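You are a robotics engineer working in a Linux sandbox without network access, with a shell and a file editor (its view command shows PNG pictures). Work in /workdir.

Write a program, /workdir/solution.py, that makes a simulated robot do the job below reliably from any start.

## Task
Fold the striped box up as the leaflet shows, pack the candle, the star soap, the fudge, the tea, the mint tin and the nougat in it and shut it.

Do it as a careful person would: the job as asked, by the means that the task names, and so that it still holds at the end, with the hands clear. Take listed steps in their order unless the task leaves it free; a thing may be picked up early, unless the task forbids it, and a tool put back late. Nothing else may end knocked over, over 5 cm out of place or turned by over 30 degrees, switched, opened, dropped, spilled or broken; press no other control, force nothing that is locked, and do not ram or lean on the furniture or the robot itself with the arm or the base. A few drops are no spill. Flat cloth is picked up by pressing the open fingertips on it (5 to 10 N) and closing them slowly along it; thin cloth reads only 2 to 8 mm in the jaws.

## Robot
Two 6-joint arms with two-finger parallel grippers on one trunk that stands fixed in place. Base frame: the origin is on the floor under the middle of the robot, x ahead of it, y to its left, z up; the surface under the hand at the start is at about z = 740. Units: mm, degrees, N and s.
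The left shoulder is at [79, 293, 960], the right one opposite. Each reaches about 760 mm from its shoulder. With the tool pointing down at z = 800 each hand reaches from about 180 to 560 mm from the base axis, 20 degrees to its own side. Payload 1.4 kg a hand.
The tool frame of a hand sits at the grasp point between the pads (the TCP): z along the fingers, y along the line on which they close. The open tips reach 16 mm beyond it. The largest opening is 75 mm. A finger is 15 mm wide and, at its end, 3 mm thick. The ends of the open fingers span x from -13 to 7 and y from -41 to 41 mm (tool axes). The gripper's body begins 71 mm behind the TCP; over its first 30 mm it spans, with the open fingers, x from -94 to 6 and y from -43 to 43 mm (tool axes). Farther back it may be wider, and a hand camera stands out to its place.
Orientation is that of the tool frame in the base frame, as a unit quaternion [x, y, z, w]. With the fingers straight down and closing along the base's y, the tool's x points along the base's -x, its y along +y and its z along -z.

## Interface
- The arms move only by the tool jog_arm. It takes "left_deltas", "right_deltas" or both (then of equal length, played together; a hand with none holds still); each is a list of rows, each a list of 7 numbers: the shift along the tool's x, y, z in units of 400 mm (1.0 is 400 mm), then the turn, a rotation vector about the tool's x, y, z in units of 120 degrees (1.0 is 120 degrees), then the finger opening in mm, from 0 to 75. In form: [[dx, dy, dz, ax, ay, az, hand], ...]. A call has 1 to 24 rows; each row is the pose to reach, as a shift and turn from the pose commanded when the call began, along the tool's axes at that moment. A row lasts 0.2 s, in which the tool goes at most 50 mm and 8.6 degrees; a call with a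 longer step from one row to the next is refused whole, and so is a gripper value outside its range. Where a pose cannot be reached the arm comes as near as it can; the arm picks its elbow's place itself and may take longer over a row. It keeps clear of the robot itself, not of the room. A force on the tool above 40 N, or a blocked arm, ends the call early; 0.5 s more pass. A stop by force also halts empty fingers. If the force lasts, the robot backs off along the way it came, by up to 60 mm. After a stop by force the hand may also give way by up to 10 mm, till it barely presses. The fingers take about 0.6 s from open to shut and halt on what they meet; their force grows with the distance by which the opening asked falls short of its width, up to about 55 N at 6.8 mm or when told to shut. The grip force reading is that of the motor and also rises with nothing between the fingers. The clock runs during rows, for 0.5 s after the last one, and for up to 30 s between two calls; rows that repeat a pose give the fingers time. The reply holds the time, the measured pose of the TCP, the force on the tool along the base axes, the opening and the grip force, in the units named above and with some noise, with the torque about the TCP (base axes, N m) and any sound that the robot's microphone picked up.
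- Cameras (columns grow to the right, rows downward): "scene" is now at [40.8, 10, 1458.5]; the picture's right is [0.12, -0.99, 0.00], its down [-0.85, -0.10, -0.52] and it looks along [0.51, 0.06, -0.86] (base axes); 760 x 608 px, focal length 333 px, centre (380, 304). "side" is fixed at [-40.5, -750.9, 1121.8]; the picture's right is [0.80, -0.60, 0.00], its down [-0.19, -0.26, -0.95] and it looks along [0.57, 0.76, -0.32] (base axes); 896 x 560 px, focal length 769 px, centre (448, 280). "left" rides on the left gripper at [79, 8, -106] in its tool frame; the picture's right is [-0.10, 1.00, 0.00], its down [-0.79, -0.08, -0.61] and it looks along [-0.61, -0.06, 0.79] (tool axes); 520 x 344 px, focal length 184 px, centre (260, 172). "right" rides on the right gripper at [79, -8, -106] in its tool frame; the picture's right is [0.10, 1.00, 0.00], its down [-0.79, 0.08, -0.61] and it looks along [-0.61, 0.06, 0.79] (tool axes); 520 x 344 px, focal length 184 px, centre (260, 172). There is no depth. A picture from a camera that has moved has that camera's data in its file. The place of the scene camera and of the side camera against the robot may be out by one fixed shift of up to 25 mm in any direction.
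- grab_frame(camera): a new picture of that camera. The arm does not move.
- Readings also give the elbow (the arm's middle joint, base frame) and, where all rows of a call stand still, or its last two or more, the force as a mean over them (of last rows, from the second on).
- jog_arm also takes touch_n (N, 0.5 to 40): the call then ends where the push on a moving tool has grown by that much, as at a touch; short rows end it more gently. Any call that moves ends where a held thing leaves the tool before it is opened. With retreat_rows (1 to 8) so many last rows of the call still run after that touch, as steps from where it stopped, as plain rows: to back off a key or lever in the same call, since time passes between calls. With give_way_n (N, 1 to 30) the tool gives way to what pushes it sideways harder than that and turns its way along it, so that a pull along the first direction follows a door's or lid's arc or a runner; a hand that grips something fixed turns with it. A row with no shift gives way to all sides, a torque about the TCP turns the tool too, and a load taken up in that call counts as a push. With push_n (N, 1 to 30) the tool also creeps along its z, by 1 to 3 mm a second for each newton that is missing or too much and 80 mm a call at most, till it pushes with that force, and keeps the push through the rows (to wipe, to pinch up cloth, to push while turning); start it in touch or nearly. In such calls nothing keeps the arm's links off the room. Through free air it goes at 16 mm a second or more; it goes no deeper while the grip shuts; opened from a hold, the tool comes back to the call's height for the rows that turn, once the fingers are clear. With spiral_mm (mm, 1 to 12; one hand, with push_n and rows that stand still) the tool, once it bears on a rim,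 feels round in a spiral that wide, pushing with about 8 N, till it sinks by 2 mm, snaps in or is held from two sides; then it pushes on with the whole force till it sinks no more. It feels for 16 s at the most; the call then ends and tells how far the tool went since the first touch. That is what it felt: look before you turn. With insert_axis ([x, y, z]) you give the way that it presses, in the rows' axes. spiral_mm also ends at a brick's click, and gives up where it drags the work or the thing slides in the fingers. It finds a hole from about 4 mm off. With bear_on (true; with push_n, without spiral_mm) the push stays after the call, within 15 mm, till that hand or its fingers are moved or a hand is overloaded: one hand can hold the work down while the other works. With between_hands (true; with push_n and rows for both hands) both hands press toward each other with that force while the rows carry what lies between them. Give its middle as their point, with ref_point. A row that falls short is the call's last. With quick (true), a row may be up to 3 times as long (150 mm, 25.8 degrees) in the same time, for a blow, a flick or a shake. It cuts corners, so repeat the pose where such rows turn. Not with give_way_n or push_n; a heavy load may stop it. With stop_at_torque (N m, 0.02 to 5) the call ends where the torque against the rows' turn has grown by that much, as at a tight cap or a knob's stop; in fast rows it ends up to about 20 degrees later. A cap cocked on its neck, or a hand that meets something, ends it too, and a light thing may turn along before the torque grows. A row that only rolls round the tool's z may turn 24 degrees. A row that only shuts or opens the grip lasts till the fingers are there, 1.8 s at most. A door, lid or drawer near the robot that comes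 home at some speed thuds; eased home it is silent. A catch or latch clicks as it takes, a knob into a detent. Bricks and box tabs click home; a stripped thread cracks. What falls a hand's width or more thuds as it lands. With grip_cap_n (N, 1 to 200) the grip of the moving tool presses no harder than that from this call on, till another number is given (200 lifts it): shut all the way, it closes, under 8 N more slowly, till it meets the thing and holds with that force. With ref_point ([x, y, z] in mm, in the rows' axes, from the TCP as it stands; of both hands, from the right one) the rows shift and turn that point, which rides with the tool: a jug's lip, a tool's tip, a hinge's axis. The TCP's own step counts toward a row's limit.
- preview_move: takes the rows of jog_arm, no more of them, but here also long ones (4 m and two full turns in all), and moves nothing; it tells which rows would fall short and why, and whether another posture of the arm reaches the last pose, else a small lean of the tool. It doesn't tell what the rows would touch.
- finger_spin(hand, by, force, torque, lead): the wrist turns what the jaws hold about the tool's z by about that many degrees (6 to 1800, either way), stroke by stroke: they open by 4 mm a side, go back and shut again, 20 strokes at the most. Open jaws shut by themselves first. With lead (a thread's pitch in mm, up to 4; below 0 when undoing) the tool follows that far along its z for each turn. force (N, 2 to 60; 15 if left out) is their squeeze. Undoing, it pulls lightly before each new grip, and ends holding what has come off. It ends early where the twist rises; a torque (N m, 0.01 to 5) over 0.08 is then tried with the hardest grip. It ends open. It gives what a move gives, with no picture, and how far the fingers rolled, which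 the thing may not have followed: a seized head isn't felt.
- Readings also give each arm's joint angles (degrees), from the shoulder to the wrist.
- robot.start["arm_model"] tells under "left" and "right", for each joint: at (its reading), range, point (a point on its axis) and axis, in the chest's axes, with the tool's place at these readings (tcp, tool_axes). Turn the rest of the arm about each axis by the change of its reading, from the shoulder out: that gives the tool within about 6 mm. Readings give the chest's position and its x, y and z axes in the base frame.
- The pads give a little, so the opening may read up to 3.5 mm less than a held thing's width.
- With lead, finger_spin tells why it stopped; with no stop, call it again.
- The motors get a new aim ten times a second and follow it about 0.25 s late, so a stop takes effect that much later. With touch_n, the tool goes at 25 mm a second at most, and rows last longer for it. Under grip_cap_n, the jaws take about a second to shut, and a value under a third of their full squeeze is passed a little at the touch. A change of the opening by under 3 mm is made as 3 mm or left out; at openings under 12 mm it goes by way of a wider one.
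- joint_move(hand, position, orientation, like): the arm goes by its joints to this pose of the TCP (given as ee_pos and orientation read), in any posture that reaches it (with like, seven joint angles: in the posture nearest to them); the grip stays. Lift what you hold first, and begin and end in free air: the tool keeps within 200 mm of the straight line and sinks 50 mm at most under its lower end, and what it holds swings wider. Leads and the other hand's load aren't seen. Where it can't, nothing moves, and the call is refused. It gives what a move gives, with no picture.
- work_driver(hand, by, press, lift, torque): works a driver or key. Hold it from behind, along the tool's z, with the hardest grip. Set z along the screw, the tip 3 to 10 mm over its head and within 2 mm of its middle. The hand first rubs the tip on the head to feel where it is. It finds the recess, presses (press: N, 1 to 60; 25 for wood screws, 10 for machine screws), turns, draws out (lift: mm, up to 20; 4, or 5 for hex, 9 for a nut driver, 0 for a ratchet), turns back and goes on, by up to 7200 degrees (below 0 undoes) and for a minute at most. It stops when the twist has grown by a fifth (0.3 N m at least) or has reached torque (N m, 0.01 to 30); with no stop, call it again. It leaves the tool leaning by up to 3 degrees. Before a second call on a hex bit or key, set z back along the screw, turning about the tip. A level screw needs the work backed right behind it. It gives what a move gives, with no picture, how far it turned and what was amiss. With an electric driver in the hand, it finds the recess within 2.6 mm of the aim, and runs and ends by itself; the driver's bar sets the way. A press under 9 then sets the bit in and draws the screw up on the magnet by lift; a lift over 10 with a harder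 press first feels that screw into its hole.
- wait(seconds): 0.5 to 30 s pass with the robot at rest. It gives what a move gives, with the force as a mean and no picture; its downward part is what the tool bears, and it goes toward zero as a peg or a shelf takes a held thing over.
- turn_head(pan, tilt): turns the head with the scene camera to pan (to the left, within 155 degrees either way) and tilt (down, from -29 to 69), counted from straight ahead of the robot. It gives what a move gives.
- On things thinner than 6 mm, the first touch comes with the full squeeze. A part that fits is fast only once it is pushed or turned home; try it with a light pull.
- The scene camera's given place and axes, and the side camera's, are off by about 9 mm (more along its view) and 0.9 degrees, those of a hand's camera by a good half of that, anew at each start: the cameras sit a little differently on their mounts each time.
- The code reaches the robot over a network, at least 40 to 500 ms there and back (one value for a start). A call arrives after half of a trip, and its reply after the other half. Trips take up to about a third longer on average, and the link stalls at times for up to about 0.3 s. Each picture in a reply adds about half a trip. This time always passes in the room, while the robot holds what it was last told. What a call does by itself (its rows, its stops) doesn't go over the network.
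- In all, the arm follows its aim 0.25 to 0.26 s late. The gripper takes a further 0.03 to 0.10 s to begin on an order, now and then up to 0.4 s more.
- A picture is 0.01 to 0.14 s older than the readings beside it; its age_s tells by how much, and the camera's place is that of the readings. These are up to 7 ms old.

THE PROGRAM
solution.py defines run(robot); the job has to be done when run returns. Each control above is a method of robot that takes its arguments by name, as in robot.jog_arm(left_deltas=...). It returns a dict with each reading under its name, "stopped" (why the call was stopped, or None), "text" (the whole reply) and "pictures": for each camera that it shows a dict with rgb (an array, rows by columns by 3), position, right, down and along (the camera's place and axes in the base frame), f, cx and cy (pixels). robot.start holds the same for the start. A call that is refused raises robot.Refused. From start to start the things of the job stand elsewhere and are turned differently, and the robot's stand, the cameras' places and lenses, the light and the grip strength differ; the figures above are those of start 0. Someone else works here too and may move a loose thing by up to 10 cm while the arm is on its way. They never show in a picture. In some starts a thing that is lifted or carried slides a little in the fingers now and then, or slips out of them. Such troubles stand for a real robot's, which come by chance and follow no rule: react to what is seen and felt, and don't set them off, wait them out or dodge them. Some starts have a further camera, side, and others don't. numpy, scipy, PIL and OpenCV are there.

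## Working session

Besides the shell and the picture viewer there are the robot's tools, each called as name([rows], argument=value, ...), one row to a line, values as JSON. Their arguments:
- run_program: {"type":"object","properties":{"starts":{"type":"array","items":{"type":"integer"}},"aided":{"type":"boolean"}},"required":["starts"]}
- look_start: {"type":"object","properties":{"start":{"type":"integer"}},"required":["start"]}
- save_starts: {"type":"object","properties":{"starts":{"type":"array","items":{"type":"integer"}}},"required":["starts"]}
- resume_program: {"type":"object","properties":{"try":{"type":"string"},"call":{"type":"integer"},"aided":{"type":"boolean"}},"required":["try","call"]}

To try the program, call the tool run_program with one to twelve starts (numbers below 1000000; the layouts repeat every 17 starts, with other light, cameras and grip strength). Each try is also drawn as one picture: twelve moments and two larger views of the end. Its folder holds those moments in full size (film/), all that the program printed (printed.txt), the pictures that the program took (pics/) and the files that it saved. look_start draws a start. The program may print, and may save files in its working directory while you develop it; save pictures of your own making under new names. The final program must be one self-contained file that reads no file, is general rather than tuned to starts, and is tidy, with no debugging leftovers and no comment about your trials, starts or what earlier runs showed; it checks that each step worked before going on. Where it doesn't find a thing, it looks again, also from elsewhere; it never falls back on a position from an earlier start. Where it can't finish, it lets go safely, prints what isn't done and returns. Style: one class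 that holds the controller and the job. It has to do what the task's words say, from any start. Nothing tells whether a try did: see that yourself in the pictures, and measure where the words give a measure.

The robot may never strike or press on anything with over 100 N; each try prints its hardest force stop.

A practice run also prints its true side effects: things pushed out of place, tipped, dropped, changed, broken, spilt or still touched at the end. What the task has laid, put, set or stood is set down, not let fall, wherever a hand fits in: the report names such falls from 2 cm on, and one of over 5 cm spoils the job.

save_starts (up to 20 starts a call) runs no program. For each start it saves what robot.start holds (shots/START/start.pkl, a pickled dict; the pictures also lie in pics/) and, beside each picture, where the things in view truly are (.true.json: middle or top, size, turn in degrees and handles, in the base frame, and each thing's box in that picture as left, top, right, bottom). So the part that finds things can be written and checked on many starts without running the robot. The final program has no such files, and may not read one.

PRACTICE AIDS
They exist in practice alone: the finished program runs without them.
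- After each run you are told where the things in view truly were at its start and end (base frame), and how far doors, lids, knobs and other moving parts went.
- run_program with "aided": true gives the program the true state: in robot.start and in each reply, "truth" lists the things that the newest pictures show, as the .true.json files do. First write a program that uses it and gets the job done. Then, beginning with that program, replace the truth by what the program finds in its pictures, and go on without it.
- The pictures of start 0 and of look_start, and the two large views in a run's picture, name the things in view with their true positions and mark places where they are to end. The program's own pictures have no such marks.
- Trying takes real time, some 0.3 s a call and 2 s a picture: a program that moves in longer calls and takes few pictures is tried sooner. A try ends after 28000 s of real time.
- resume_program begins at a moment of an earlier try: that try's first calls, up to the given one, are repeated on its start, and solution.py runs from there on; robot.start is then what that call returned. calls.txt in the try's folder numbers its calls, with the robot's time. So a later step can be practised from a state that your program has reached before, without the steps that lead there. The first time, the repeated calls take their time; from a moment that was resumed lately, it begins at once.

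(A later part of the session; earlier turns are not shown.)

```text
truly, at the start (base frame, mm): striped box middle [375.0, -199.0, 741.0], turned 161.0 degrees; candle middle [336.0, 97.0, 759.0], turned 101.0 degrees; striped box inside top [374.0, -200.0, 742.0], turned 161.0 degrees; star soap middle [325.0, 167.0, 758.0], turned 88.0 degrees; fudge middle [415.0, 107.0, 758.0], turned -176.0 degrees; tea middle [407.0, 176.0, 759.0], turned 103.0 degrees; mint tin middle [494.0, 116.0, 758.0], turned 85.0 degrees; nougat middle [486.0, 186.0, 758.0], turned -169.0 degrees; striped box right front ear middle [295.0, -71.0, 741.0], turned to -0.0 degrees (shut 90.0, open 0.0); striped box right side middle [264.0, -162.0, 741.0], turned to -0.0 degrees (shut 90.0, open 0.0); treats board middle [411.0, 141.0, 744.0], turned 97.0 degrees; striped box front wall middle [405.0, -109.0, 741.0], turned to -0.0 degrees (shut 90.0, open 0.0); striped box wall top middle [415.0, -82.0, 741.0], turned to -0.0 degrees (shut 90.0, open 0.0); striped box inner wall middle [423.0, -55.0, 741.0], turned to 0.0 degrees (shut 90.0, open 0.0); striped box right back ear middle [234.0, -252.0, 741.0], turned to 0.0 degrees (shut 90.0, open 0.0); striped box back wall middle [344.0, -290.0, 741.0], turned to -0.0 degrees (shut 90.0, open 0.0)
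truly, at the end (base frame, mm): striped box middle [399.0, -144.0, 741.0], turned 174.0 degrees; candle middle [438.0, -172.0, 752.0], turned 62.0 degrees; striped box inside top [398.0, -145.0, 742.0], turned 174.0 degrees; star soap middle [351.0, -162.0, 751.0], turned 30.0 degrees; fudge middle [396.0, -170.0, 751.0], turned 84.0 degrees; tea middle [444.0, -123.0, 752.0], turned 84.0 degrees; mint tin middle [359.0, -114.0, 751.0], turned 43.0 degrees; nougat middle [403.0, -116.0, 751.0], turned 85.0 degrees; treats board middle [411.0, 142.0, 744.0], turned 97.0 degrees; striped box right back ear middle [329.0, -205.0, 767.0], turned to 89.5 degrees (shut 90.0, open 0.0); striped box back wall middle [391.0, -214.0, 767.0], turned to 87.8 degrees (shut 90.0, open 0.0); striped box right front ear middle [344.0, -71.0, 767.0], turned to 89.6 degrees (shut 90.0, open 0.0); striped box wall top middle [405.0, -77.0, 793.0], turned to 92.9 degrees (shut 90.0, open 0.0); striped box left back ear middle [455.0, -218.0, 767.0], turned to 89.5 degrees (shut 90.0, open 0.0); striped box front wall middle [406.0, -74.0, 767.0], turned to 89.5 degrees (shut 90.0, open 0.0); striped box inner wall middle [405.0, -80.0, 767.0], turned to 86.3 degrees (shut 90.0, open 0.0)
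truly, parts that move: striped box right front ear turns from 90 (shut) to 0 (open) degrees: -0 at the start, -9.3 to 152.4 on the way, 89.6 at the end; striped box right side turns from 90 (shut) to 0 (open) degrees: -0 at the start, -0 to 145.2 on the way, 89.5 at the end; striped box front wall turns from 90 (shut) to 0 (open) degrees: -0 at the start, -0.7 to 90.5 on the way, 89.5 at the end; striped box wall top turns from 90 (shut) to 0 (open) degrees: -0 at the start, -0.1 to 97.2 on the way, 92.9 at the end; striped box inner wall turns from 90 (shut) to 0 (open) degrees: 0 at the start, -0.6 to 126.8 on the way, 86.3 at the end; striped box right back ear turns from 90 (shut) to 0 (open) degrees: 0 at the start, -9.6 to 152.1 on the way, 89.5 at the end; striped box back wall turns from 90 (shut) to 0 (open) degrees: -0 at the start, -1.3 to 90.5 on the way, 87.8 at the end; striped box left front ear turns from 90 (shut) to 0 (open) degrees: -0 at the start, -18.3 to 152.8 on the way, 89.6 at the end

start 44: the program ran to its end; ended at 840 s after 445 calls; force stops 4, the hardest at 44 N; side effects: none; picture: runs/074_start44/film.png
truly, at the start (base frame, mm): striped box middle [390.0, -81.0, 741.0], turned -157.0 degrees; candle middle [294.0, 249.0, 760.0], turned 37.0 degrees; striped box inside top [391.0, -82.0, 742.0], turned -157.0 degrees; star soap middle [352.0, 289.0, 758.0], turned 24.0 degrees; fudge middle [338.0, 182.0, 760.0], turned 120.0 degrees; tea middle [396.0, 220.0, 760.0], turned 39.0 degrees; mint tin middle [381.0, 115.0, 760.0], turned 21.0 degrees; nougat middle [440.0, 153.0, 760.0], turned 127.0 degrees; striped box right front ear middle [245.0, -38.0, 741.0], turned to -0.0 degrees (shut 90.0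, open 0.0); striped box right side middle [283.0, -127.0, 741.0], turned to -0.0 degrees (shut 90.0, open 0.0); striped box front wall middle [352.0, 7.0, 741.0], turned to -0.1 degrees (shut 90.0, open 0.0); striped box wall top middle [341.0, 33.0, 741.0], turned to 0.0 degrees (shut 90.0, open 0.0); striped box inner wall middle [330.0, 59.0, 741.0], turned to 0.0 degrees (shut 90.0, open 0.0); treats board middle [367.0, 201.0, 746.0], turned 33.0 degrees; striped box right back ear middle [321.0, -214.0, 741.0], turned to -0.0 degrees (shut 90.0, open 0.0); striped box back wall middle [428.0, -169.0, 741.0], turned to 0.0 degrees (shut 90.0, open 0.0)
truly, at the end (base frame, mm): striped box middle [393.0, -232.0, 741.0], turned -150.0 degrees; candle middle [294.0, 248.0, 759.0], turned 37.0 degrees; striped box inside top [394.0, -233.0, 742.0], turned -150.0 degrees; star soap middle [352.0, 289.0, 758.0], turned 24.0 degrees; fudge middle [337.0, 182.0, 758.0], turned 120.0 degrees; tea middle [396.0, 220.0, 759.0], turned 39.0 degrees; mint tin middle [381.0, 115.0, 758.0], turned 21.0 degrees; nougat middle [439.0, 153.0, 758.0], turned 127.0 degrees; striped box inner wall middle [321.0, -106.0, 758.0], turned to 38.2 degrees (shut 90.0, open 0.0); striped box left front ear middle [428.0, -101.0, 766.0], turned to -0.8 degrees (shut 90.0, open 0.0); striped box right front ear middle [256.0, -199.0, 764.0], turned to -4.7 degrees (shut 90.0, open 0.0); striped box wall top middle [332.0, -124.0, 741.0], turned to 3.6 degrees (shut 90.0, open 0.0); striped box right side middle [306.0, -282.0, 765.0], turned to 68.4 degrees (shut 90.0, open 0.0); striped box front wall middle [346.0, -149.0, 741.0], turned to -0.0 degrees (shut 90.0, open 0.0); striped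 box left side middle [475.0, -185.0, 767.0], turned to 82.3 degrees (shut 90.0, open 0.0); striped box right back ear middle [351.0, -365.0, 764.0], turned to -5.1 degrees (shut 90.0, open 0.0)
truly, parts that move: striped box right front ear turns from 90 (shut) to 0 (open) degrees: -0 at the start, -20.6 to 0.4 on the way, -4.7 at the end; striped box right side turns from 90 (shut) to 0 (open) degrees: -0 at the start, -0 to 149.8 on the way, 68.4 at the end; striped box front wall turns from 90 (shut) to 0 (open) degrees: -0.1 at the start, -1.5 to 0.5 on the way, -0 at the end; striped box wall top turns from 90 (shut) to 0 (open) degrees: 0 at the start, 0 to 16.4 on the way, 3.6 at the end; striped box inner wall turns from 90 (shut) to 0 (open) degrees: 0 at the start, -0.1 to 83.8 on the way, 38.2 at the end; striped box right back ear turns from 90 (shut) to 0 (open) degrees: -0 at the start, -20.9 to 0.3 on the way, -5.1 at the end; striped box back wall turns from 90 (shut) to 0 (open) degrees: 0 at the start, -0.5 to 0.2 on the way, -0 at the end; striped box right lid wing turns from 90 (shut) to 0 (open) degrees: -0 at the start, -0 to 0.3 on the way, 0.3 at the end

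start 46: the program ran to its end; ended at 1680 s after 698 calls; force stops 0; side effects: none; picture: runs/074_start46/film.png
truly, at the start (base frame, mm): striped box middle [349.0, -190.0, 741.0], turned 172.0 degrees; candle middle [415.0, 219.0, 759.0], turned 26.0 degrees; striped box inside top [349.0, -192.0, 742.0], turned 172.0 degrees; star soap middle [479.0, 247.0, 758.0], turned 13.0 degrees; fudge middle [444.0, 144.0, 758.0], turned 109.0 degrees; tea middle [509.0, 170.0, 759.0], turned 28.0 degrees; mint tin middle [474.0, 70.0, 758.0], turned 10.0 degrees; nougat middle [539.0, 96.0, 758.0], turned 116.0 degrees; striped box right front ear middle [248.0, -78.0, 741.0], turned to -0.0 degrees (shut 90.0, open 0.0); treats board middle [477.0, 157.0, 744.0], turned 22.0 degrees; striped box right side middle [233.0, -173.0, 741.0], turned to -0.0 degrees (shut 90.0, open 0.0); striped box front wall middle [363.0, -96.0, 741.0], turned to -0.0 degrees (shut 90.0, open 0.0); striped box wall top middle [367.0, -68.0, 741.0], turned to -0.0 degrees (shut 90.0, open 0.0); striped box inner wall middle [371.0, -40.0, 741.0], turned to -0.0 degrees (shut 90.0, open 0.0); striped box right back ear middle [220.0, -267.0, 741.0], turned to 0.0 degrees (shut 90.0, open 0.0); striped box left front ear middle [479.0, -112.0, 741.0], turned to -0.0 degrees (shut 90.0, open 0.0)
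truly, at the end (base frame, mm): striped box middle [408.0, -74.0, 741.0], turned 180.0 degrees; candle middle [448.0, -99.0, 752.0], turned -34.0 degrees; striped box inside top [408.0, -75.0, 742.0], turned 180.0 degrees; star soap middle [362.0, -101.0, 751.0], turned -40.0 degrees; fudge middle [404.0, -105.0, 751.0], turned 90.0 degrees; tea middle [448.0, -53.0, 752.0], turned -1.0 degrees; mint tin middle [363.0, -50.0, 751.0], turned -23.0 degrees; nougat middle [408.0, -51.0, 751.0], turned 90.0 degrees; treats board middle [477.0, 157.0, 744.0], turned 22.0 degrees; striped box right front ear middle [346.0, -6.0, 767.0], turned to 89.6 degrees (shut 90.0, open 0.0); striped box wall top middle [408.0, -6.0, 793.0], turned to 90.6 degrees (shut 90.0, open 0.0); striped box front wall middle [408.0, -4.0, 767.0], turned to 89.5 degrees (shut 90.0, open 0.0); striped box inner wall middle [408.0, -9.0, 767.0], turned to 88.6 degrees (shut 90.0, open 0.0); striped box lid flap middle [408.0, -12.0, 770.0], turned to 87.9 degrees (shut 90.0, open 0.0); striped box left front ear middle [470.0, -6.0, 767.0], turned to 89.6 degrees (shut 90.0, open 0.0); striped box right lid wing middle [320.0, -75.0, 772.0], turned to 88.0 degrees (shut 90.0, open 0.0)
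truly, parts that move: striped box right front ear turns from 90 (shut) to 0 (open) degrees: -0 at the start, -14.6 to 152.6 on the way, 89.6 at the end; striped box right side turns from 90 (shut) to 0 (open) degrees: -0 at the start, -0 to 147.8 on the way, 89.4 at the end; striped box front wall turns from 90 (shut) to 0 (open) degrees: -0 at the start, -0.2 to 90.5 on the way, 89.5 at the end; striped box wall top turns from 90 (shut) to 0 (open) degrees: -0 at the start, -0.1 to 97.2 on the way, 90.6 at the end; striped box inner wall turns from 90 (shut) to 0 (open) degrees: -0 at the start, -0.1 to 128.5 on the way, 88.6 at the end; striped box right back ear turns from 90 (shut) to 0 (open) degrees: 0 at the start, -14.9 to 151 on the way, 89.5 at the end; striped box left front ear turns from 90 (shut) to 0 (open) degrees: -0 at the start, -11.2 to 152.9 on the way, 89.6 at the end; striped box back wall turns from 90 (shut) to 0 (open) degrees: -0 at the start, -1.5 to 90.5 on the way, 88.4 at the end

start 48: the program ran to its end; ended at 1316 s after 610 calls; force stops 0; side effects: none; picture: runs/074_start48/film.png
truly, at the start (base frame, mm): striped box middle [358.0, -147.0, 741.0], turned 141.0 degrees; candle middle [316.0, 202.0, 760.0], turned 43.0 degrees; striped box inside top [358.0, -147.0, 742.0], turned 141.0 degrees; star soap middle [369.0, 248.0, 758.0], turned 30.0 degrees; fudge middle [367.0, 140.0, 760.0], turned 126.0 degrees; tea middle [421.0, 185.0, 760.0], turned 45.0 degrees; mint tin middle [418.0, 78.0, 760.0], turned 27.0 degrees; nougat middle [472.0, 123.0, 759.0], turned 133.0 degrees; striped box right side middle [267.0, -73.0, 741.0], turned to 0.0 degrees (shut 90.0, open 0.0); striped box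 right front ear middle [328.0, 2.0, 741.0], turned to -0.0 degrees (shut 90.0, open 0.0); striped box right back ear middle [208.0, -147.0, 741.0], turned to 0.0 degrees (shut 90.0, open 0.0); treats board middle [394.0, 162.0, 746.0], turned 39.0 degrees; striped box front wall middle [418.0, -72.0, 741.0], turned to 0.0 degrees (shut 90.0, open 0.0); striped box wall top middle [436.0, -50.0, 741.0], turned to -0.1 degrees (shut 90.0, open 0.0); striped box back wall middle [299.0, -221.0, 741.0], turned to 0.0 degrees (shut 90.0, open 0.0); striped box inner wall middle [454.0, -28.0, 741.0], turned to -0.0 degrees (shut 90.0, open 0.0)
truly, at the end (base frame, mm): striped box middle [378.0, -84.0, 741.0], turned 171.0 degrees; candle middle [416.0, -115.0, 752.0], turned 7.0 degrees; striped box inside top [378.0, -85.0, 742.0], turned 171.0 degrees; star soap middle [333.0, -102.0, 751.0], turned -44.0 degrees; fudge middle [374.0, -112.0, 751.0], turned 82.0 degrees; tea middle [423.0, -66.0, 752.0], turned -8.0 degrees; mint tin middle [340.0, -51.0, 751.0], turned -10.0 degrees; nougat middle [381.0, -58.0, 751.0], turned 82.0 degrees; treats board middle [393.0, 162.0, 744.0], turned 39.0 degrees; striped box right front ear middle [328.0, -8.0, 767.0], turned to 89.6 degrees (shut 90.0, open 0.0); striped box wall top middle [389.0, -17.0, 793.0], turned to 82.8 degrees (shut 90.0, open 0.0); striped box front wall middle [389.0, -15.0, 767.0], turned to 89.5 degrees (shut 90.0, open 0.0); striped box inner wall middle [388.0, -20.0, 768.0], turned to 96.4 degrees (shut 90.0, open 0.0); striped box lid flap middle [388.0, -22.0, 765.0], turned to 88.1 degrees (shut 90.0, open 0.0); striped box right lid wing middle [291.0, -71.0, 770.0], turned to 88.0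 degrees (shut 90.0, open 0.0); striped box right side middle [288.0, -70.0, 767.0], turned to 89.4 degrees (shut 90.0, open 0.0)
truly, parts that move: striped box right side turns from 90 (shut) to 0 (open) degrees: 0 at the start, 0 to 146.2 on the way, 89.4 at the end; striped box right front ear turns from 90 (shut) to 0 (open) degrees: -0 at the start, -11.4 to 151.8 on the way, 89.6 at the end; striped box right back ear turns from 90 (shut) to 0 (open) degrees: 0 at the start, -11.7 to 151.8 on the way, 89.8 at the end; striped box front wall turns from 90 (shut) to 0 (open) degrees: 0 at the start, -0.5 to 90.5 on the way, 89.5 at the end; striped box wall top turns from 90 (shut) to 0 (open) degrees: -0.1 at the start, -1.6 to 89.8 on the way, 82.8 at the end; striped box back wall turns from 90 (shut) to 0 (open) degrees: 0 at the start, -1.4 to 90.5 on the way, 90.3 at the end; striped box inner wall turns from 90 (shut) to 0 (open) degrees: -0 at the start, -0.1 to 135.3 on the way, 96.4 at the end; striped box lid flap turns from 90 (shut) to 0 (open) degrees: 0 at the start, -3.7 to 137 on the way, 88.1 at the end

start 49: the program ran to its end; ended at 1302 s after 558 calls; force stops 0; side effects: none; picture: runs/074_start49/film.png
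truly, at the start (base frame, mm): striped box middle [266.0, -249.0, 741.0], turned 173.0 degrees; candle middle [290.0, 169.0, 759.0], turned 19.0 degrees; striped box inside top [266.0, -250.0, 742.0], turned 173.0 degrees; star soap middle [358.0, 190.0, 758.0], turned 6.0 degrees; fudge middle [311.0, 92.0, 758.0], turned 102.0 degrees; tea middle [379.0, 110.0, 759.0], turned 21.0 degrees; mint tin middle [332.0, 15.0, 758.0], turned 3.0 degrees; nougat middle [400.0, 33.0, 758.0], turned 109.0 degrees; striped box inner wall middle [284.0, -98.0, 741.0], turned to -0.0 degrees (shut 90.0, open 0.0); striped box wall top middle [281.0, -126.0, 741.0], turned to -0.0 degrees (shut 90.0, open 0.0); striped box front wall middle [278.0, -154.0, 741.0], turned to -0.0 degrees (shut 90.0, open 0.0); treats board middle [345.0, 101.0, 744.0], turned 15.0 degrees; striped box left front ear middle [394.0, -167.0, 741.0], turned to -0.0 degrees (shut 90.0, open 0.0); striped box right front ear middle [162.0, -139.0, 741.0], turned to -0.0 degrees (shut 90.0, open 0.0); striped box left side middle [382.0, -263.0, 741.0], turned to -0.0 degrees (shut 90.0, open 0.0); striped box right side middle [150.0, -234.0, 741.0], turned to -0.0 degrees (shut 90.0, open 0.0)
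truly, at the end (base frame, mm): striped box middle [374.0, -160.0, 744.0], turned 160.0 degrees; candle middle [290.0, 169.0, 759.0], turned 19.0 degrees; striped box inside top [373.0, -161.0, 745.0], turned 160.0 degrees; star soap middle [358.0, 190.0, 758.0], turned 6.0 degrees; fudge middle [311.0, 92.0, 758.0], turned 102.0 degrees; tea middle [379.0, 110.0, 759.0], turned 21.0 degrees; mint tin middle [332.0, 15.0, 758.0], turned 3.0 degrees; nougat middle [400.0, 33.0, 758.0], turned 109.0 degrees; striped box wall top middle [398.0, -95.0, 793.0], turned to 86.8 degrees (shut 90.0, open 0.0); striped box right front ear middle [339.0, -75.0, 767.0], turned to 89.6 degrees (shut 90.0, open 0.0); striped box right side middle [289.0, -128.0, 770.0], turned to 89.6 degrees (shut 90.0, open 0.0); striped box inner wall middle [396.0, -99.0, 768.0], turned to 92.4 degrees (shut 90.0, open 0.0); striped box front wall middle [398.0, -94.0, 767.0], turned to 89.5 degrees (shut 90.0, open 0.0); striped box right back ear middle [291.0, -202.0, 772.0], turned to 86.1 degrees (shut 90.0, open 0.0); striped box left front ear middle [455.0, -117.0, 766.0], turned to 89.6 degrees (shut 90.0, open 0.0); striped box left side middle [459.0, -190.0, 770.0], turned to 91.3 degrees (shut 90.0, open 0.0)
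truly, parts that move: striped box inner wall turns from 90 (shut) to 0 (open) degrees: -0 at the start, -0 to 126.7 on the way, 92.4 at the end; striped box wall top turns from 90 (shut) to 0 (open) degrees: -0 at the start, -1.8 to 96.2 on the way, 86.8 at the end; striped box front wall turns from 90 (shut) to 0 (open) degrees: -0 at the start, -0.6 to 90.5 on the way, 89.5 at the end; striped box left front ear turns from 90 (shut) to 0 (open) degrees: -0 at the start, -10.5 to 143.6 on the way, 89.6 at the end; striped box right front ear turns from 90 (shut) to 0 (open) degrees: -0 at the start, -8.6 to 152.2 on the way, 89.6 at the end; striped box left side turns from 90 (shut) to 0 (open) degrees: -0 at the start, -0 to 145.8 on the way, 91.3 at the end; striped box right side turns from 90 (shut) to 0 (open) degrees: -0 at the start, -0 to 144.9 on the way, 89.6 at the end; striped box lid flap turns from 90 (shut) to 0 (open) degrees: 0 at the start, 0 to 0.7 on the way, 0.7 at the end

start 50: the program ran to its end; ended at 1401 s after 645 calls; force stops 0; side effects: none; picture: runs/074_start50/film.png
truly, at the start (base frame, mm): striped box middle [326.0, -103.0, 741.0], turned 167.0 degrees; candle middle [388.0, 230.0, 759.0], turned -4.0 degrees; striped box inside top [325.0, -104.0, 742.0], turned 167.0 degrees; star soap middle [458.0, 223.0, 758.0], turned -17.0 degrees; fudge middle [378.0, 151.0, 760.0], turned 79.0 degrees; tea middle [447.0, 141.0, 760.0], turned -2.0 degrees; mint tin middle [367.0, 71.0, 760.0], turned -20.0 degrees; nougat middle [437.0, 62.0, 760.0], turned 87.0 degrees; striped box front wall middle [347.0, -10.0, 741.0], turned to -0.1 degrees (shut 90.0, open 0.0); striped box wall top middle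 [354.0, 18.0, 741.0], turned to 0.0 degrees (shut 90.0, open 0.0); striped box right side middle [212.0, -76.0, 741.0], turned to 0.0 degrees (shut 90.0, open 0.0); striped box back wall middle [304.0, -196.0, 741.0], turned to 0.0 degrees (shut 90.0, open 0.0); treats board middle [413.0, 146.0, 746.0], turned -8.0 degrees; striped box left side middle [440.0, -130.0, 741.0], turned to -0.0 degrees (shut 90.0, open 0.0); striped box inner wall middle [360.0, 45.0, 741.0], turned to 0.0 degrees (shut 90.0, open 0.0); striped box right front ear middle [234.0, 18.0, 741.0], turned to -0.0 degrees (shut 90.0, open 0.0)
truly, at the end (base frame, mm): striped box middle [356.0, -87.0, 741.0], turned 168.0 degrees; candle middle [392.0, -119.0, 752.0], turned -73.0 degrees; striped box inside top [355.0, -89.0, 742.0], turned 168.0 degrees; star soap middle [305.0, -101.0, 751.0], turned -49.0 degrees; fudge middle [347.0, -116.0, 751.0], turned 78.0 degrees; tea middle [402.0, -70.0, 752.0], turned -100.0 degrees; mint tin middle [316.0, -50.0, 751.0], turned -60.0 degrees; nougat middle [360.0, -60.0, 751.0], turned 79.0 degrees; treats board middle [413.0, 146.0, 744.0], turned -7.0 degrees; striped box wall top middle [370.0, -21.0, 793.0], turned to 82.1 degrees (shut 90.0, open 0.0); striped box front wall middle [370.0, -19.0, 767.0], turned to 89.5 degrees (shut 90.0, open 0.0); striped box inner wall middle [369.0, -24.0, 768.0], turned to 97.1 degrees (shut 90.0, open 0.0); striped box lid flap middle [369.0, -26.0, 765.0], turned to 88.0 degrees (shut 90.0, open 0.0); striped box right lid wing middle [269.0, -70.0, 770.0], turned to 88.1 degrees (shut 90.0, open 0.0); striped box right side middle [266.0, -68.0, 767.0], turned to 89.4 degrees (shut 90.0, open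 0.0); striped box left front ear middle [430.0, -34.0, 767.0], turned to 89.6 degrees (shut 90.0, open 0.0)
truly, parts that move: striped box front wall turns from 90 (shut) to 0 (open) degrees: -0.1 at the start, -0.2 to 90.5 on the way, 89.5 at the end; striped box wall top turns from 90 (shut) to 0 (open) degrees: 0 at the start, -0.8 to 89.3 on the way, 82.1 at the end; striped box right side turns from 90 (shut) to 0 (open) degrees: 0 at the start, 0 to 143.7 on the way, 89.4 at the end; striped box back wall turns from 90 (shut) to 0 (open) degrees: 0 at the start, -1.4 to 90.5 on the way, 90.3 at the end; striped box left side turns from 90 (shut) to 0 (open) degrees: -0 at the start, -0 to 147 on the way, 89.4 at the end; striped box inner wall turns from 90 (shut) to 0 (open) degrees: 0 at the start, -0.1 to 126.6 on the way, 97.1 at the end; striped box right front ear turns from 90 (shut) to 0 (open) degrees: -0 at the start, -6.4 to 152.5 on the way, 89.6 at the end; striped box left front ear turns from 90 (shut) to 0 (open) degrees: -0 at the start, -12.9 to 152.7 on the way, 89.6 at the end
```

```bash
cd /workdir; dev/S 074 5 210
```

```text
== 074_start35 strokes 14 brings 0
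664 1518s TROUBLE the lid isn't shut front=90 top=93 inner=86 nfe=90 ns=90 ffe=90 fs=90 nw=88 flap=88 lid=92 nbe=90 back=88 fw=88 fbe=90 [379 -88 0 y174 t0]
698 1617s DONE take the hands away front=90 top=93 inner=86 nfe=90 ns=90 ffe=90 fs=90 nw=88 flap=85 lid=95 nbe=90 back=88 fw=88 fbe=90 [367 -187 0 y175 t0]
== 074_start37 strokes 12 brings 0
106 291s # ['stopped in row 5 (right hand): the force on the tool passed its limit at 40 N (the readings are from after the stop); the commanded pose is now the 
605 1270s DONE take the hands away fw=88 lid=92 flap=88 fbe=90 back=90 nw=88 fs=89 ffe=90 front=90 top=86 inner=94 nbe=90 ns=89 nfe=90 [391 -67 0 y180 t0]
== 074_start38 strokes 13 brings 0
185 451s # ['stopped in row 5 (right hand): the force on the tool passed its limit at 40 N (the readings are from after the stop); the commanded pose is now the 
192 460s TROUBLE the right hand can't reach [325. -203. 856.] ns=32 fs=67 [408 -215 0 y176 t0]
355 767s DONE fold the far front ear inner=38 nfe=84 ffe=40 ns=87 fs=84 nbe=-9 [508 -286 0 y-124 t0]
359 796s TROUBLE the right hand has no hold on the card inner=38 nfe=84 ffe=40 ns=87 fs=84 nbe=-9 [508 -286 0 y-124 t0]
370 822s TROUBLE the box wasn't found inner=38 nfe=84 ffe=40 ns=87 fs=84 nbe=-9 [508 -286 0 y-124 t0]
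381 857s TROUBLE the box wasn't found inner=38 nfe=84 ffe=40 ns=87 fs=84 nbe=-9 [508 -286 0 y-124 t0]
== 074_start39 strokes 15 brings 0
120 320s # ['stopped in row 4 (right hand): the force on the tool passed its limit at 40 N (the readings are from after the stop); the commanded pose is now the 
641 1432s DONE take the hands away inner=91 top=89 front=90 nfe=90 ffe=90 ns=89 fs=89 back=88 nbe=90 nw=88 lid=92 fbe=90 flap=88 fw=88 [416 -30 0 y173 t0]
== 074_start40 strokes 13 brings 0
173 389s # ['stopped in row 4 (right hand): the force on the tool passed its limit at 40 N (the readings are from after the stop); the commanded pose is now the 
333 667s TROUBLE the right hand has no hold on the card inner=36 nfe=84 ns=84 ffe=52 fs=83 nbe=-4 [492 -300 0 y-135 t0]
369 758s DONE raise the front wall front=32 inner=40 nfe=84 ns=80 ffe=60 fs=83 nbe=-4 [378 -196 0 y175 t0]
392 787s # ['stopped in row 1 (left hand): the force on the tool passed its limit at 43 N (the readings are from after the stop); the commanded pose is now the m
394 789s TROUBLE stopped in row 1 (left hand): the force on the tool passed its limit at 43 N (the readings are from after the stop); the commanded pose is now the measured one front=97 top=10 inner=71 nfe=125 
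456 895s TROUBLE the front wall didn't lock front=90 top=-2 inner=6 nfe=90 ns=76 ffe=90 fs=74 nbe=-4 [377 -196 1 y178 t0]
== 074_start42 strokes 14 brings 0
373 779s DONE fold the far front ear ns=82 nfe=84 inner=33 fs=85 ffe=42 [530 -346 0 y-113 t0]
377 807s TROUBLE the right hand has no hold on the card ns=82 nfe=84 inner=33 fs=85 ffe=42 [530 -346 0 y-113 t0]
388 837s TROUBLE the box wasn't found ns=82 nfe=84 inner=33 fs=85 ffe=42 [530 -346 0 y-113 t0]
399 871s TROUBLE the box wasn't found ns=82 nfe=84 inner=33 fs=85 ffe=42 [530 -346 0 y-113 t0]
409 899s TROUBLE the box wasn't found ns=82 nfe=84 inner=33 fs=85 ffe=42 [530 -346 0 y-113 t0]
414 909s | dev2 48, in run | dev2 57, in job | pack 156, in attempt | setup 306, in find_again | setup 297, in find_box | core.Trouble: the box wasn't found
== 074_start43 strokes 17 brings 0
187 473s # ['stopped in row 3 (right hand): the force on the tool passed its limit at 40 N (the readings are from after the stop); the commanded pose is now the 
198 488s # ['stopped in row 3 (right hand): the force on the tool passed its limit at 40 N (the readings are from after the stop); the commanded pose is now the 
694 1585s TROUBLE the lid isn't shut nfe=90 ns=90 front=90 top=93 inner=86 nbe=90 back=88 ffe=90 flap=89 lid=90 nw=88 fw=88 fbe=90 fs=90 [410 -46 0 y174 t0]
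726 1684s DONE take the hands away nfe=90 ns=90 front=90 top=93 inner=86 nbe=90 back=88 ffe=90 flap=85 lid=95 nw=88 fw=88 fbe=90 fs=90 [399 -144 0 y174 t0]
== 074_start44 strokes 19 brings 0
173 386s # ['stopped in row 8 (right hand): the force on the tool passed its limit at 43 N (the readings are from after the stop); the commanded pose is now the 
189 408s # ['stopped in row 8 (right hand): the force on the tool passed its limit at 41 N (the readings are from after the stop); the commanded pose is now the 
205 431s # ['stopped in row 8 (right hand): the force on the tool passed its limit at 44 N (the readings are from after the stop); the commanded pose is now the 
221 453s # ['stopped in row 8 (right hand): the force on the tool passed its limit at 42 N (the readings are from after the stop); the commanded pose is now the 
373 666s DONE bend the inner wall nfe=-6 ns=86 top=5 inner=43 nbe=-7 fs=82 [393 -230 0 y-150 t0]
381 688s TROUBLE the right hand has no hold on the card nfe=-5 ns=68 top=3 inner=38 nbe=-5 fs=82 [394 -230 0 y-150 t0]
== 074_start46 strokes 14 brings 0
480 1136s TROUBLE the right hand has no hold on the card nfe=90 ns=90 front=90 top=95 inner=86 nbe=85 ffe=90 lid=12 fbe=84 fs=90 [448 -126 28 y151 t24]
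509 1217s TROUBLE the right hand has no hold on the card nfe=90 ns=90 front=90 top=94 inner=87 nbe=84 ffe=90 back=24 lid=11 fbe=84 fs=90 [451 -146 28 y141 t24]
698 1680s DONE take the hands away nfe=90 ns=89 front=90 top=91 inner=89 nbe=90 ffe=90 back=88 flap=88 nw=88 lid=92 fw=88 fbe=90 fs=89 [408 -74 0 y180 t0]
== 074_start48 strokes 12 brings 0
468 1010s TROUBLE the right hand has no hold on the card ns=89 nfe=90 nbe=85 front=90 top=86 inner=95 fw=86 fbe=84 fs=89 nw=86 ffe=90 [367 -114 1 y161 t0]
610 1316s DONE take the hands away ns=89 nfe=90 nbe=90 front=90 top=83 back=90 inner=96 flap=88 fw=88 lid=92 fbe=90 fs=89 nw=88 ffe=90 [378 -84 0 y171 t0]
== 074_start49 strokes 13 brings 0
462 1054s DONE fold the near back ear inner=85 top=95 front=90 ffe=90 nfe=90 fs=91 ns=90 fbe=86 nbe=87 [315 -200 0 y180 t0]
482 1111s TROUBLE the right hand has no hold on the card inner=86 top=94 front=90 ffe=90 nfe=90 fs=91 ns=90 fbe=85 nbe=86 [357 -191 43 y160 t39]
505 1173s TROUBLE the right hand has no hold on the card inner=89 top=91 front=90 ffe=90 nfe=90 fs=91 ns=90 lid=-2 back=-7 fbe=85 nbe=86 [363 -178 43 y160 t39]
528 1231s TROUBLE the right hand has no hold on the card inner=91 top=90 front=90 ffe=90 nfe=90 fs=91 ns=90 back=-7 fbe=85 nbe=86 [368 -168 44 y160 t39]
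551 1291s TROUBLE the right hand has no hold on the card inner=92 top=88 front=90 ffe=90 nfe=90 fs=91 ns=90 back=-6 fbe=85 nbe=86 [373 -157 44 y160 t39]
558 1302s | dev2 48, in run | dev2 57, in job | pack 157, in attempt | lid 61, in raise_back_wall | setup 193, in pinch | setup 197, in check_card | core.Trouble: the right hand has no hold on the card
== 074_start50 strokes 12 brings 0
480 1051s # ['the right forearm leant on something, up to 10 N', 'stopped in row 3 (right hand): the arm was blocked; the commanded pose is now the measured one']
482 1053s TROUBLE stopped in row 3 (right hand): the arm was blocked; the commanded pose is now the measured one front=90 top=85 ns=89 fs=89 inner=95 nfe=90 ffe=90 flap=132 fw=86 nw=86 fbe=84 nbe=86 [354 -87 0 
484 1056s # ['right hand out of reach, approached as far as the arm can: row 2 (row 2: the arm would meet the other arm; short by 6.0 mm and 0.0 degrees)', 'the r
485 1057s # ['the right forearm leant on something, up to 12 N']
486 1058s # ['the right forearm leant on something, up to 12 N']
645 1401s DONE take the hands away front=90 top=82 ns=89 back=90 fs=89 inner=97 nfe=90 ffe=90 flap=88 lid=92 fw=88 nw=88 fbe=90 nbe=90 [356 -87 0 y168 t0]
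```

```bash
cd /workdir; for s in 38 42 40; do echo == $s; sed -n '/DONE bend the inner/,/TROUBLE/p' runs/074_start$s/log.txt | sed -E 's/ +/ /g' | cut -c1-200; done; echo; for s in 35 37 39 43 46 48 49 50; do echo == $s; sed -n '/DONE fold the near front/,/DONE fold the far/p' runs/074_start$s/log.txt | sed -E 's/ +/ /g' | cut -c1-200 | grep -E "twisted|pinched"; done
```

```text
== 38
313 666s DONE bend the inner wall inner=48 nfe=-9 ns=87 fs=84 nbe=-9 [407 -234 0 y177 t0]
318 680s pinched tip [ -64.6 -152.4 22.5] e [-0.1 -1. -0.8] F [ 1. -1. 0.] w 1.6 18.4 inner=43 nfe=-9 ns=87 fs=84 nbe=-9 [405 -235 0 y177 t0]
321 690s pinched tip [ 96.5 -102.8 35.5] e [ 0.8 -0.5 -0.2] F [-0. -0. 1.] w 1.3 27.6 inner=43 nfe=-7 ns=90 fs=84 nbe=-9 [406 -236 0 y177 t0]
323 702s twisted near front ear tip [ 76. -35. 35.4] e [ 0.4 0.8 -0.6] F [-3. -0. 1.] w 1.3 26.8 inner=42 nfe=152 ns=89 fs=84 nbe=-9 [405 -235 1 y176 t0]
333 716s see right 0.92 165 [ 1.8 0.6 -0.5] 0.1
333 716s DONE fold the near front ear inner=43 nfe=85 ns=88 fs=84 nbe=-9 [405 -235 0 y176 t0]
337 728s pinched tip [ -64.8 -151.8 23.7] e [-0.3 -0.4 0.5] F [ 1. -0. 0.] w 1.6 17.5 inner=42 nfe=85 ns=88 fs=84 nbe=-9 [405 -236 1 y176 t0]
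340 738s pinched tip [ -96.2 -109.9 36.7] e [-0.6 -0.5 1. ] F [-1. -0. 1.] w 1.5 28.1 inner=41 nfe=84 ffe=-4 ns=88 fs=89 nbe=-9 [405 -236 0 y176 t0]
341 744s # ['stopped in row 24 (left hand): the held thing left the tool; the commanded pose is now the measured one']
345 753s twisted far front ear tip [-73.7 -29.5 37.1] e [-1.3 -0. 1. ] F [3. 1. 0.] w 1.2 27.1 inner=38 nfe=84 ffe=93 ns=87 fs=90 nbe=-9 [508 -286 0 y-124 t0]
355 767s see right 0.05 7 [-5.8 -2.2 0.1] -0.5
355 767s DONE fold the far front ear inner=38 nfe=84 ffe=40 ns=87 fs=84 nbe=-9 [508 -286 0 y-124 t0]
355 767s route [ 414.9 -286.6] 178.2 [ 374.9 -246.6] 178.2 n 1237 slack 26.9 toll 1.0 5
359 796s pinched tip [91.9 3. 35.9] e [ 0. -0.5 0.2] F [0. 0. 0.] w 0.0 27.0 inner=38 nfe=84 ffe=40 ns=87 fs=84 nbe=-9 [508 -286 0 y-124 t0]
359 796s TROUBLE the right hand has no hold on the card inner=38 nfe=84 ffe=40 ns=87 fs=84 nbe=-9 [508 -286 0 y-124 t0]
== 42
328 672s DONE bend the inner wall ns=83 inner=43 fs=84 [431 -317 0 y-167 t0]
333 688s pinched tip [ -64.9 -151.6 24. ] e [-0.4 -0.3 0.8] F [ 1. -2. 1.] w 1.6 14.9 ns=83 inner=41 fs=84 [431 -319 1 y-168 t0]
336 699s pinched tip [ 98. -102.8 35.3] e [ 0.3 -0.9 -0.3] F [-1. -0. 0.] w 1.6 25.3 ns=89 nfe=-10 front=2 inner=40 fs=84 [430 -319 1 y-168 t0]
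337 704s # ['stopped in row 21 (right hand): the held thing left the tool; the commanded pose is now the measured one']
341 713s twisted near front ear tip [ 76.4 -34.9 36.8] e [0.8 0.9 0.8] F [-2. -0. 1.] w 1.6 24.4 ns=91 nfe=151 inner=40 fs=84 [426 -320 0 y-169 t0]
351 728s see right 0.94 180 [ 6.6 0.7 -0.2] -1.1
351 728s DONE fold the near front ear ns=83 nfe=85 inner=40 fs=84 [427 -320 0 y-169 t0]
355 739s pinched tip [ -64.9 -151.4 23.8] e [-0.4 -0. 0.6] F [ 1. -2. 1.] w 1.6 14.7 ns=83 nfe=85 inner=40 fs=84 [427 -321 0 y-169 t0]
358 749s pinched tip [ -95.4 -110. 35.9] e [-1.5 -0.6 0.2] F [0. 0. 1.] w 1.6 25.2 ns=83 nfe=85 inner=40 fs=90 ffe=-2 [427 -321 0 y-169 t0]
359 756s # ['stopped in row 24 (left hand): the held thing left the tool; the commanded pose is now the measured one']
363 764s twisted far front ear tip [-73.2 -30.2 37. ] e [-0.8 -0.7 0.9] F [ 3. -0. -0.] w 1.6 25.4 ns=82 nfe=84 inner=33 fs=90 ffe=96 [530 -346 0 y-113 t0]
373 779s see right 0.06 8 [-4.2 -1.6 0.1] -0.3
373 779s DONE fold the far front ear ns=82 nfe=84 inner=33 fs=85 ffe=42 [530 -346 0 y-113 t0]
373 779s route [ 447.9 -374.9] -168.1 [ 407.9 -254.9] -178.1 n 6 slack 10.0 toll 1.0 13
377 807s pinched tip [95.7 3.4 35.5] e [ 0.6 -0.1 0. ] F [0. 0. 0.] w 0.0 22.9 ns=82 nfe=84 inner=33 fs=85 ffe=42 [530 -346 0 y-113 t0]
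377 807s TROUBLE the right hand has no hold on the card ns=82 nfe=84 inner=33 fs=85 ffe=42 [530 -346 0 y-113 t0]
== 40
287 550s DONE bend the inner wall inner=44 nfe=-4 ns=85 fs=83 nbe=-5 [414 -256 0 y-179 t0]
292 564s pinched tip [ -64.7 -151.2 23.6] e [-0.2 0.2 0.4] F [ 1. -1. 0.] w 1.8 16.6 inner=42 nfe=-4 ns=85 fs=83 nbe=-5 [413 -257 1 y-179 t0]
295 573s pinched tip [ 94.7 -101.3 36.4] e [0.7 1.1 0.7] F [1. 0. 2.] w 1.3 25.7 inner=42 nfe=-4 ns=90 fs=83 nbe=-4 [413 -257 1 y-179 t0]
297 584s twisted near front ear tip [ 76. -36.4 36.3] e [ 0.5 -0.6 0.3] F [-2. -1. 2.] w 1.3 26.1 inner=41 nfe=152 ns=89 fs=83 nbe=-4 [413 -258 0 y-179 t0]
307 597s see right 0.93 184 [0.3 0.8 0.1] 0.1
307 597s DONE fold the near front ear inner=41 nfe=84 ns=85 fs=83 nbe=-4 [413 -258 0 y-179 t0]
311 607s pinched tip [ -64.6 -151.4 23.8] e [-0.1 -0. 0.6] F [ 1. -1. 0.] w 1.5 16.4 inner=41 nfe=84 ns=85 fs=83 nbe=-4 [413 -258 0 y-179 t0]
314 616s pinched tip [ -94.1 -109. 36.1] e [0.3 0.4 0.4] F [-2. -0. 2.] w 1.1 26.1 front=2 inner=40 nfe=84 ns=85 ffe=-3 fs=89 nbe=-4 [413 -259 1 y-179 t0]
315 622s # ['stopped in row 22 (right hand): the held thing left the tool; the commanded pose is now the measured one']
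319 630s twisted far front ear tip [-75.4 -29.6 38. ] e [-3. -0.1 1.9] F [-3. -1. 2.] w 1.1 24.8 inner=36 nfe=84 ns=84 ffe=109 fs=90 nbe=-4 [492 -299 1 y-135 t0]
329 643s see right 0.06 8 [-5.3 -2.8 0.1] -0.2
329 643s DONE fold the far front ear inner=36 nfe=84 ns=84 ffe=52 fs=83 nbe=-4 [492 -300 0 y-135 t0]
329 643s route [ 406.9 -326.4] 179.7 [ 336.9 -266.4] 169.7 n 657 slack 25.0 toll 1.0 8
333 667s pinched tip [94.3 3.2 35.6] e [ 0.9 -0.3 -0.1] F [ 0. -0. 0.] w 0.0 24.3 inner=36 nfe=84 ns=84 ffe=52 fs=83 nbe=-4 [492 -300 0 y-135 t0]
333 667s TROUBLE the right hand has no hold on the card inner=36 nfe=84 ns=84 ffe=52 fs=83 nbe=-4 [492 -300 0 y-135 t0]

== 35
348 767s pinched tip [ -63.6 -151.1 23.1] e [ 0.9 0.3 -0.2] F [ 1. -0. 1.] w 1.6 18.3 inner=42 nfe=84 ns=87 fs=83 nbe=-6 [346 -202 0 y175 t0]
351 777s pinched tip [ -86.5 -109.1 34.9] e [ 0.4 0.1 -0.9] F [ 0. -0. 1.] w 1.6 28.3 inner=42 nfe=84 ns=87 ffe=7 fs=88 nbe=-6 [346 -202 0 y175 t0]
353 789s twisted far front ear tip [-71.1 -30.4 35.2] e [ 1.3 -0.9 -0.8] F [-2. -1. -1.] w 1.6 28.5 inner=42 nfe=84 ns=87 ffe=153 fs=89 nbe=-6 [346 -202 0 y175 t0]
== 37
312 638s pinched tip [ -64.6 -151.3 24.4] e [-0.1 0.1 1.1] F [ 2. -1. 1.] w 1.4 16.8 fs=84 inner=42 ns=82 nfe=84 [417 -185 0 y-179 t0]
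315 647s pinched tip [ -95.4 -110.6 36.7] e [-0.6 -1.2 1.1] F [-1. -0. 1.] w 1.2 26.1 fs=89 ffe=-4 inner=42 ns=82 nfe=84 [417 -185 1 y-179 t1]
317 658s twisted far front ear tip [-71.9 -29.2 37.5] e [0.5 0.4 1.5] F [0. 0. 0.] w 1.2 25.9 fs=90 ffe=153 inner=42 ns=82 nfe=84 [417 -185 0 y-179 t0]
== 39
353 748s pinched tip [ -63.1 -151.4 24.2] e [1.4 0. 1. ] F [ 0. -1. 1.] w 1.9 14.2 inner=42 nfe=85 ns=83 fs=85 [413 -294 0 y-176 t0]
356 758s pinched tip [ -95.3 -109.4 36.7] e [-0.9 0. 1. ] F [0. 0. 0.] w 1.5 25.9 inner=42 nfe=85 ffe=-3 ns=83 fs=89 [413 -294 0 y-176 t0]
358 770s twisted far front ear tip [-72.2 -30.1 36.8] e [ 0.2 -0.6 0.7] F [-3. 0. 1.] w 1.5 25.6 inner=42 nfe=85 ffe=153 ns=83 fs=89 [412 -294 0 y-176 t0]
== 43
397 862s pinched tip [ -64.5 -150.9 23.8] e [0. 0.5 0.6] F [ 1. -1. 1.] w 1.6 14.2 nfe=85 ns=83 inner=40 ffe=-5 fbe=-5 fs=86 [405 -239 0 y-177 t0]
400 873s pinched tip [ -98.7 -109.3 37.2] e [-1. -0.2 1.6] F [-1. -0. 1.] w 1.6 25.8 nfe=85 ns=83 inner=40 ffe=-8 fbe=-5 fs=90 [404 -239 0 y-177 t0]
402 884s twisted far front ear tip [-73.5 -30.3 37.3] e [-1.1 -0.8 1.2] F [3. 1. 1.] w 1.6 25.6 nfe=85 ns=83 inner=40 ffe=153 fbe=-5 fs=90 [404 -239 0 y-177 t0]
== 46
319 737s pinched tip [ -64.4 -150.4 24.6] e [0.1 1. 1.4] F [ 2. -1. 0.] w 1.6 14.4 nfe=85 ns=86 inner=40 fs=85 [401 -200 1 y173 t0]
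322 747s pinched tip [ -88.2 -110.4 34.9] e [-1.1 -1.1 -0.9] F [0. 0. 0.] w 1.6 25.3 nfe=85 ns=86 inner=40 ffe=6 fs=90 [400 -200 0 y172 t0]
324 759s twisted far front ear tip [-72.5 -30.6 35. ] e [-0.1 -1.1 -1.1] F [2. 1. 0.] w 1.6 24.5 nfe=85 ns=86 inner=40 ffe=153 fs=90 [400 -200 0 y172 t0]
== 48
306 619s pinched tip [ -63.6 -151.6 23.4] e [ 0.9 -0.2 0.2] F [ 1. -1. 0.] w 1.8 17.6 ns=84 nfe=84 inner=42 fbe=-2 fs=85 ffe=-2 [394 -225 0 y-179 t0]
309 629s pinched tip [ -95.1 -110.5 35.3] e [-0.8 -1.1 -0.4] F [ 0. -0. 1.] w 1.4 26.5 ns=84 nfe=84 inner=42 fbe=-2 fs=90 ffe=-3 [394 -225 0 y-179 t0]
311 640s twisted far front ear tip [-72.2 -28.5 36.3] e [0.3 1.1 0.2] F [-0. 0. -0.] w 1.4 26.9 ns=84 nfe=84 inner=42 fbe=-2 fs=90 ffe=152 [394 -225 0 y-179 t0]
== 49
326 726s pinched tip [ -63.1 -150.5 24.3] e [1.4 0.9 1.1] F [ 0. -1. 1.] w 1.5 14.3 inner=41 nfe=85 fs=84 ns=82 [391 -330 1 y-157 t0]
329 736s pinched tip [ -94.2 -109.9 35.8] e [-0.2 -0.4 0.1] F [-1. 0. 0.] w 1.5 25.5 inner=41 ffe=-3 nfe=85 fs=89 ns=82 [391 -330 0 y-157 t0]
331 747s twisted far front ear tip [-77.5 -28.7 36.1] e [-5.1 0.8 0. ] F [-2. 1. 1.] w 1.5 25.6 inner=41 ffe=144 nfe=84 fs=92 ns=82 [415 -332 1 y-148 t1]
== 50
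307 630s pinched tip [ -64.6 -151.6 23.1] e [-0.1 -0.2 -0.1] F [ 1. -0. 0.] w 1.6 18.0 ns=83 fs=85 inner=40 nfe=85 [380 -204 1 y169 t1]
310 639s pinched tip [ -86.8 -108.7 36.5] e [0. 0.6 0.7] F [2. 1. 0.] w 1.4 28.2 ns=83 fs=89 inner=40 nfe=85 ffe=7 [380 -204 1 y169 t1]
312 651s twisted far front ear tip [-71.4 -28.2 35.5] e [ 1. 1.3 -0.5] F [-2. -1. -0.] w 1.4 28.5 front=3 ns=83 fs=89 inner=39 nfe=84 ffe=153 [381 -203 1 y169 t1]
```

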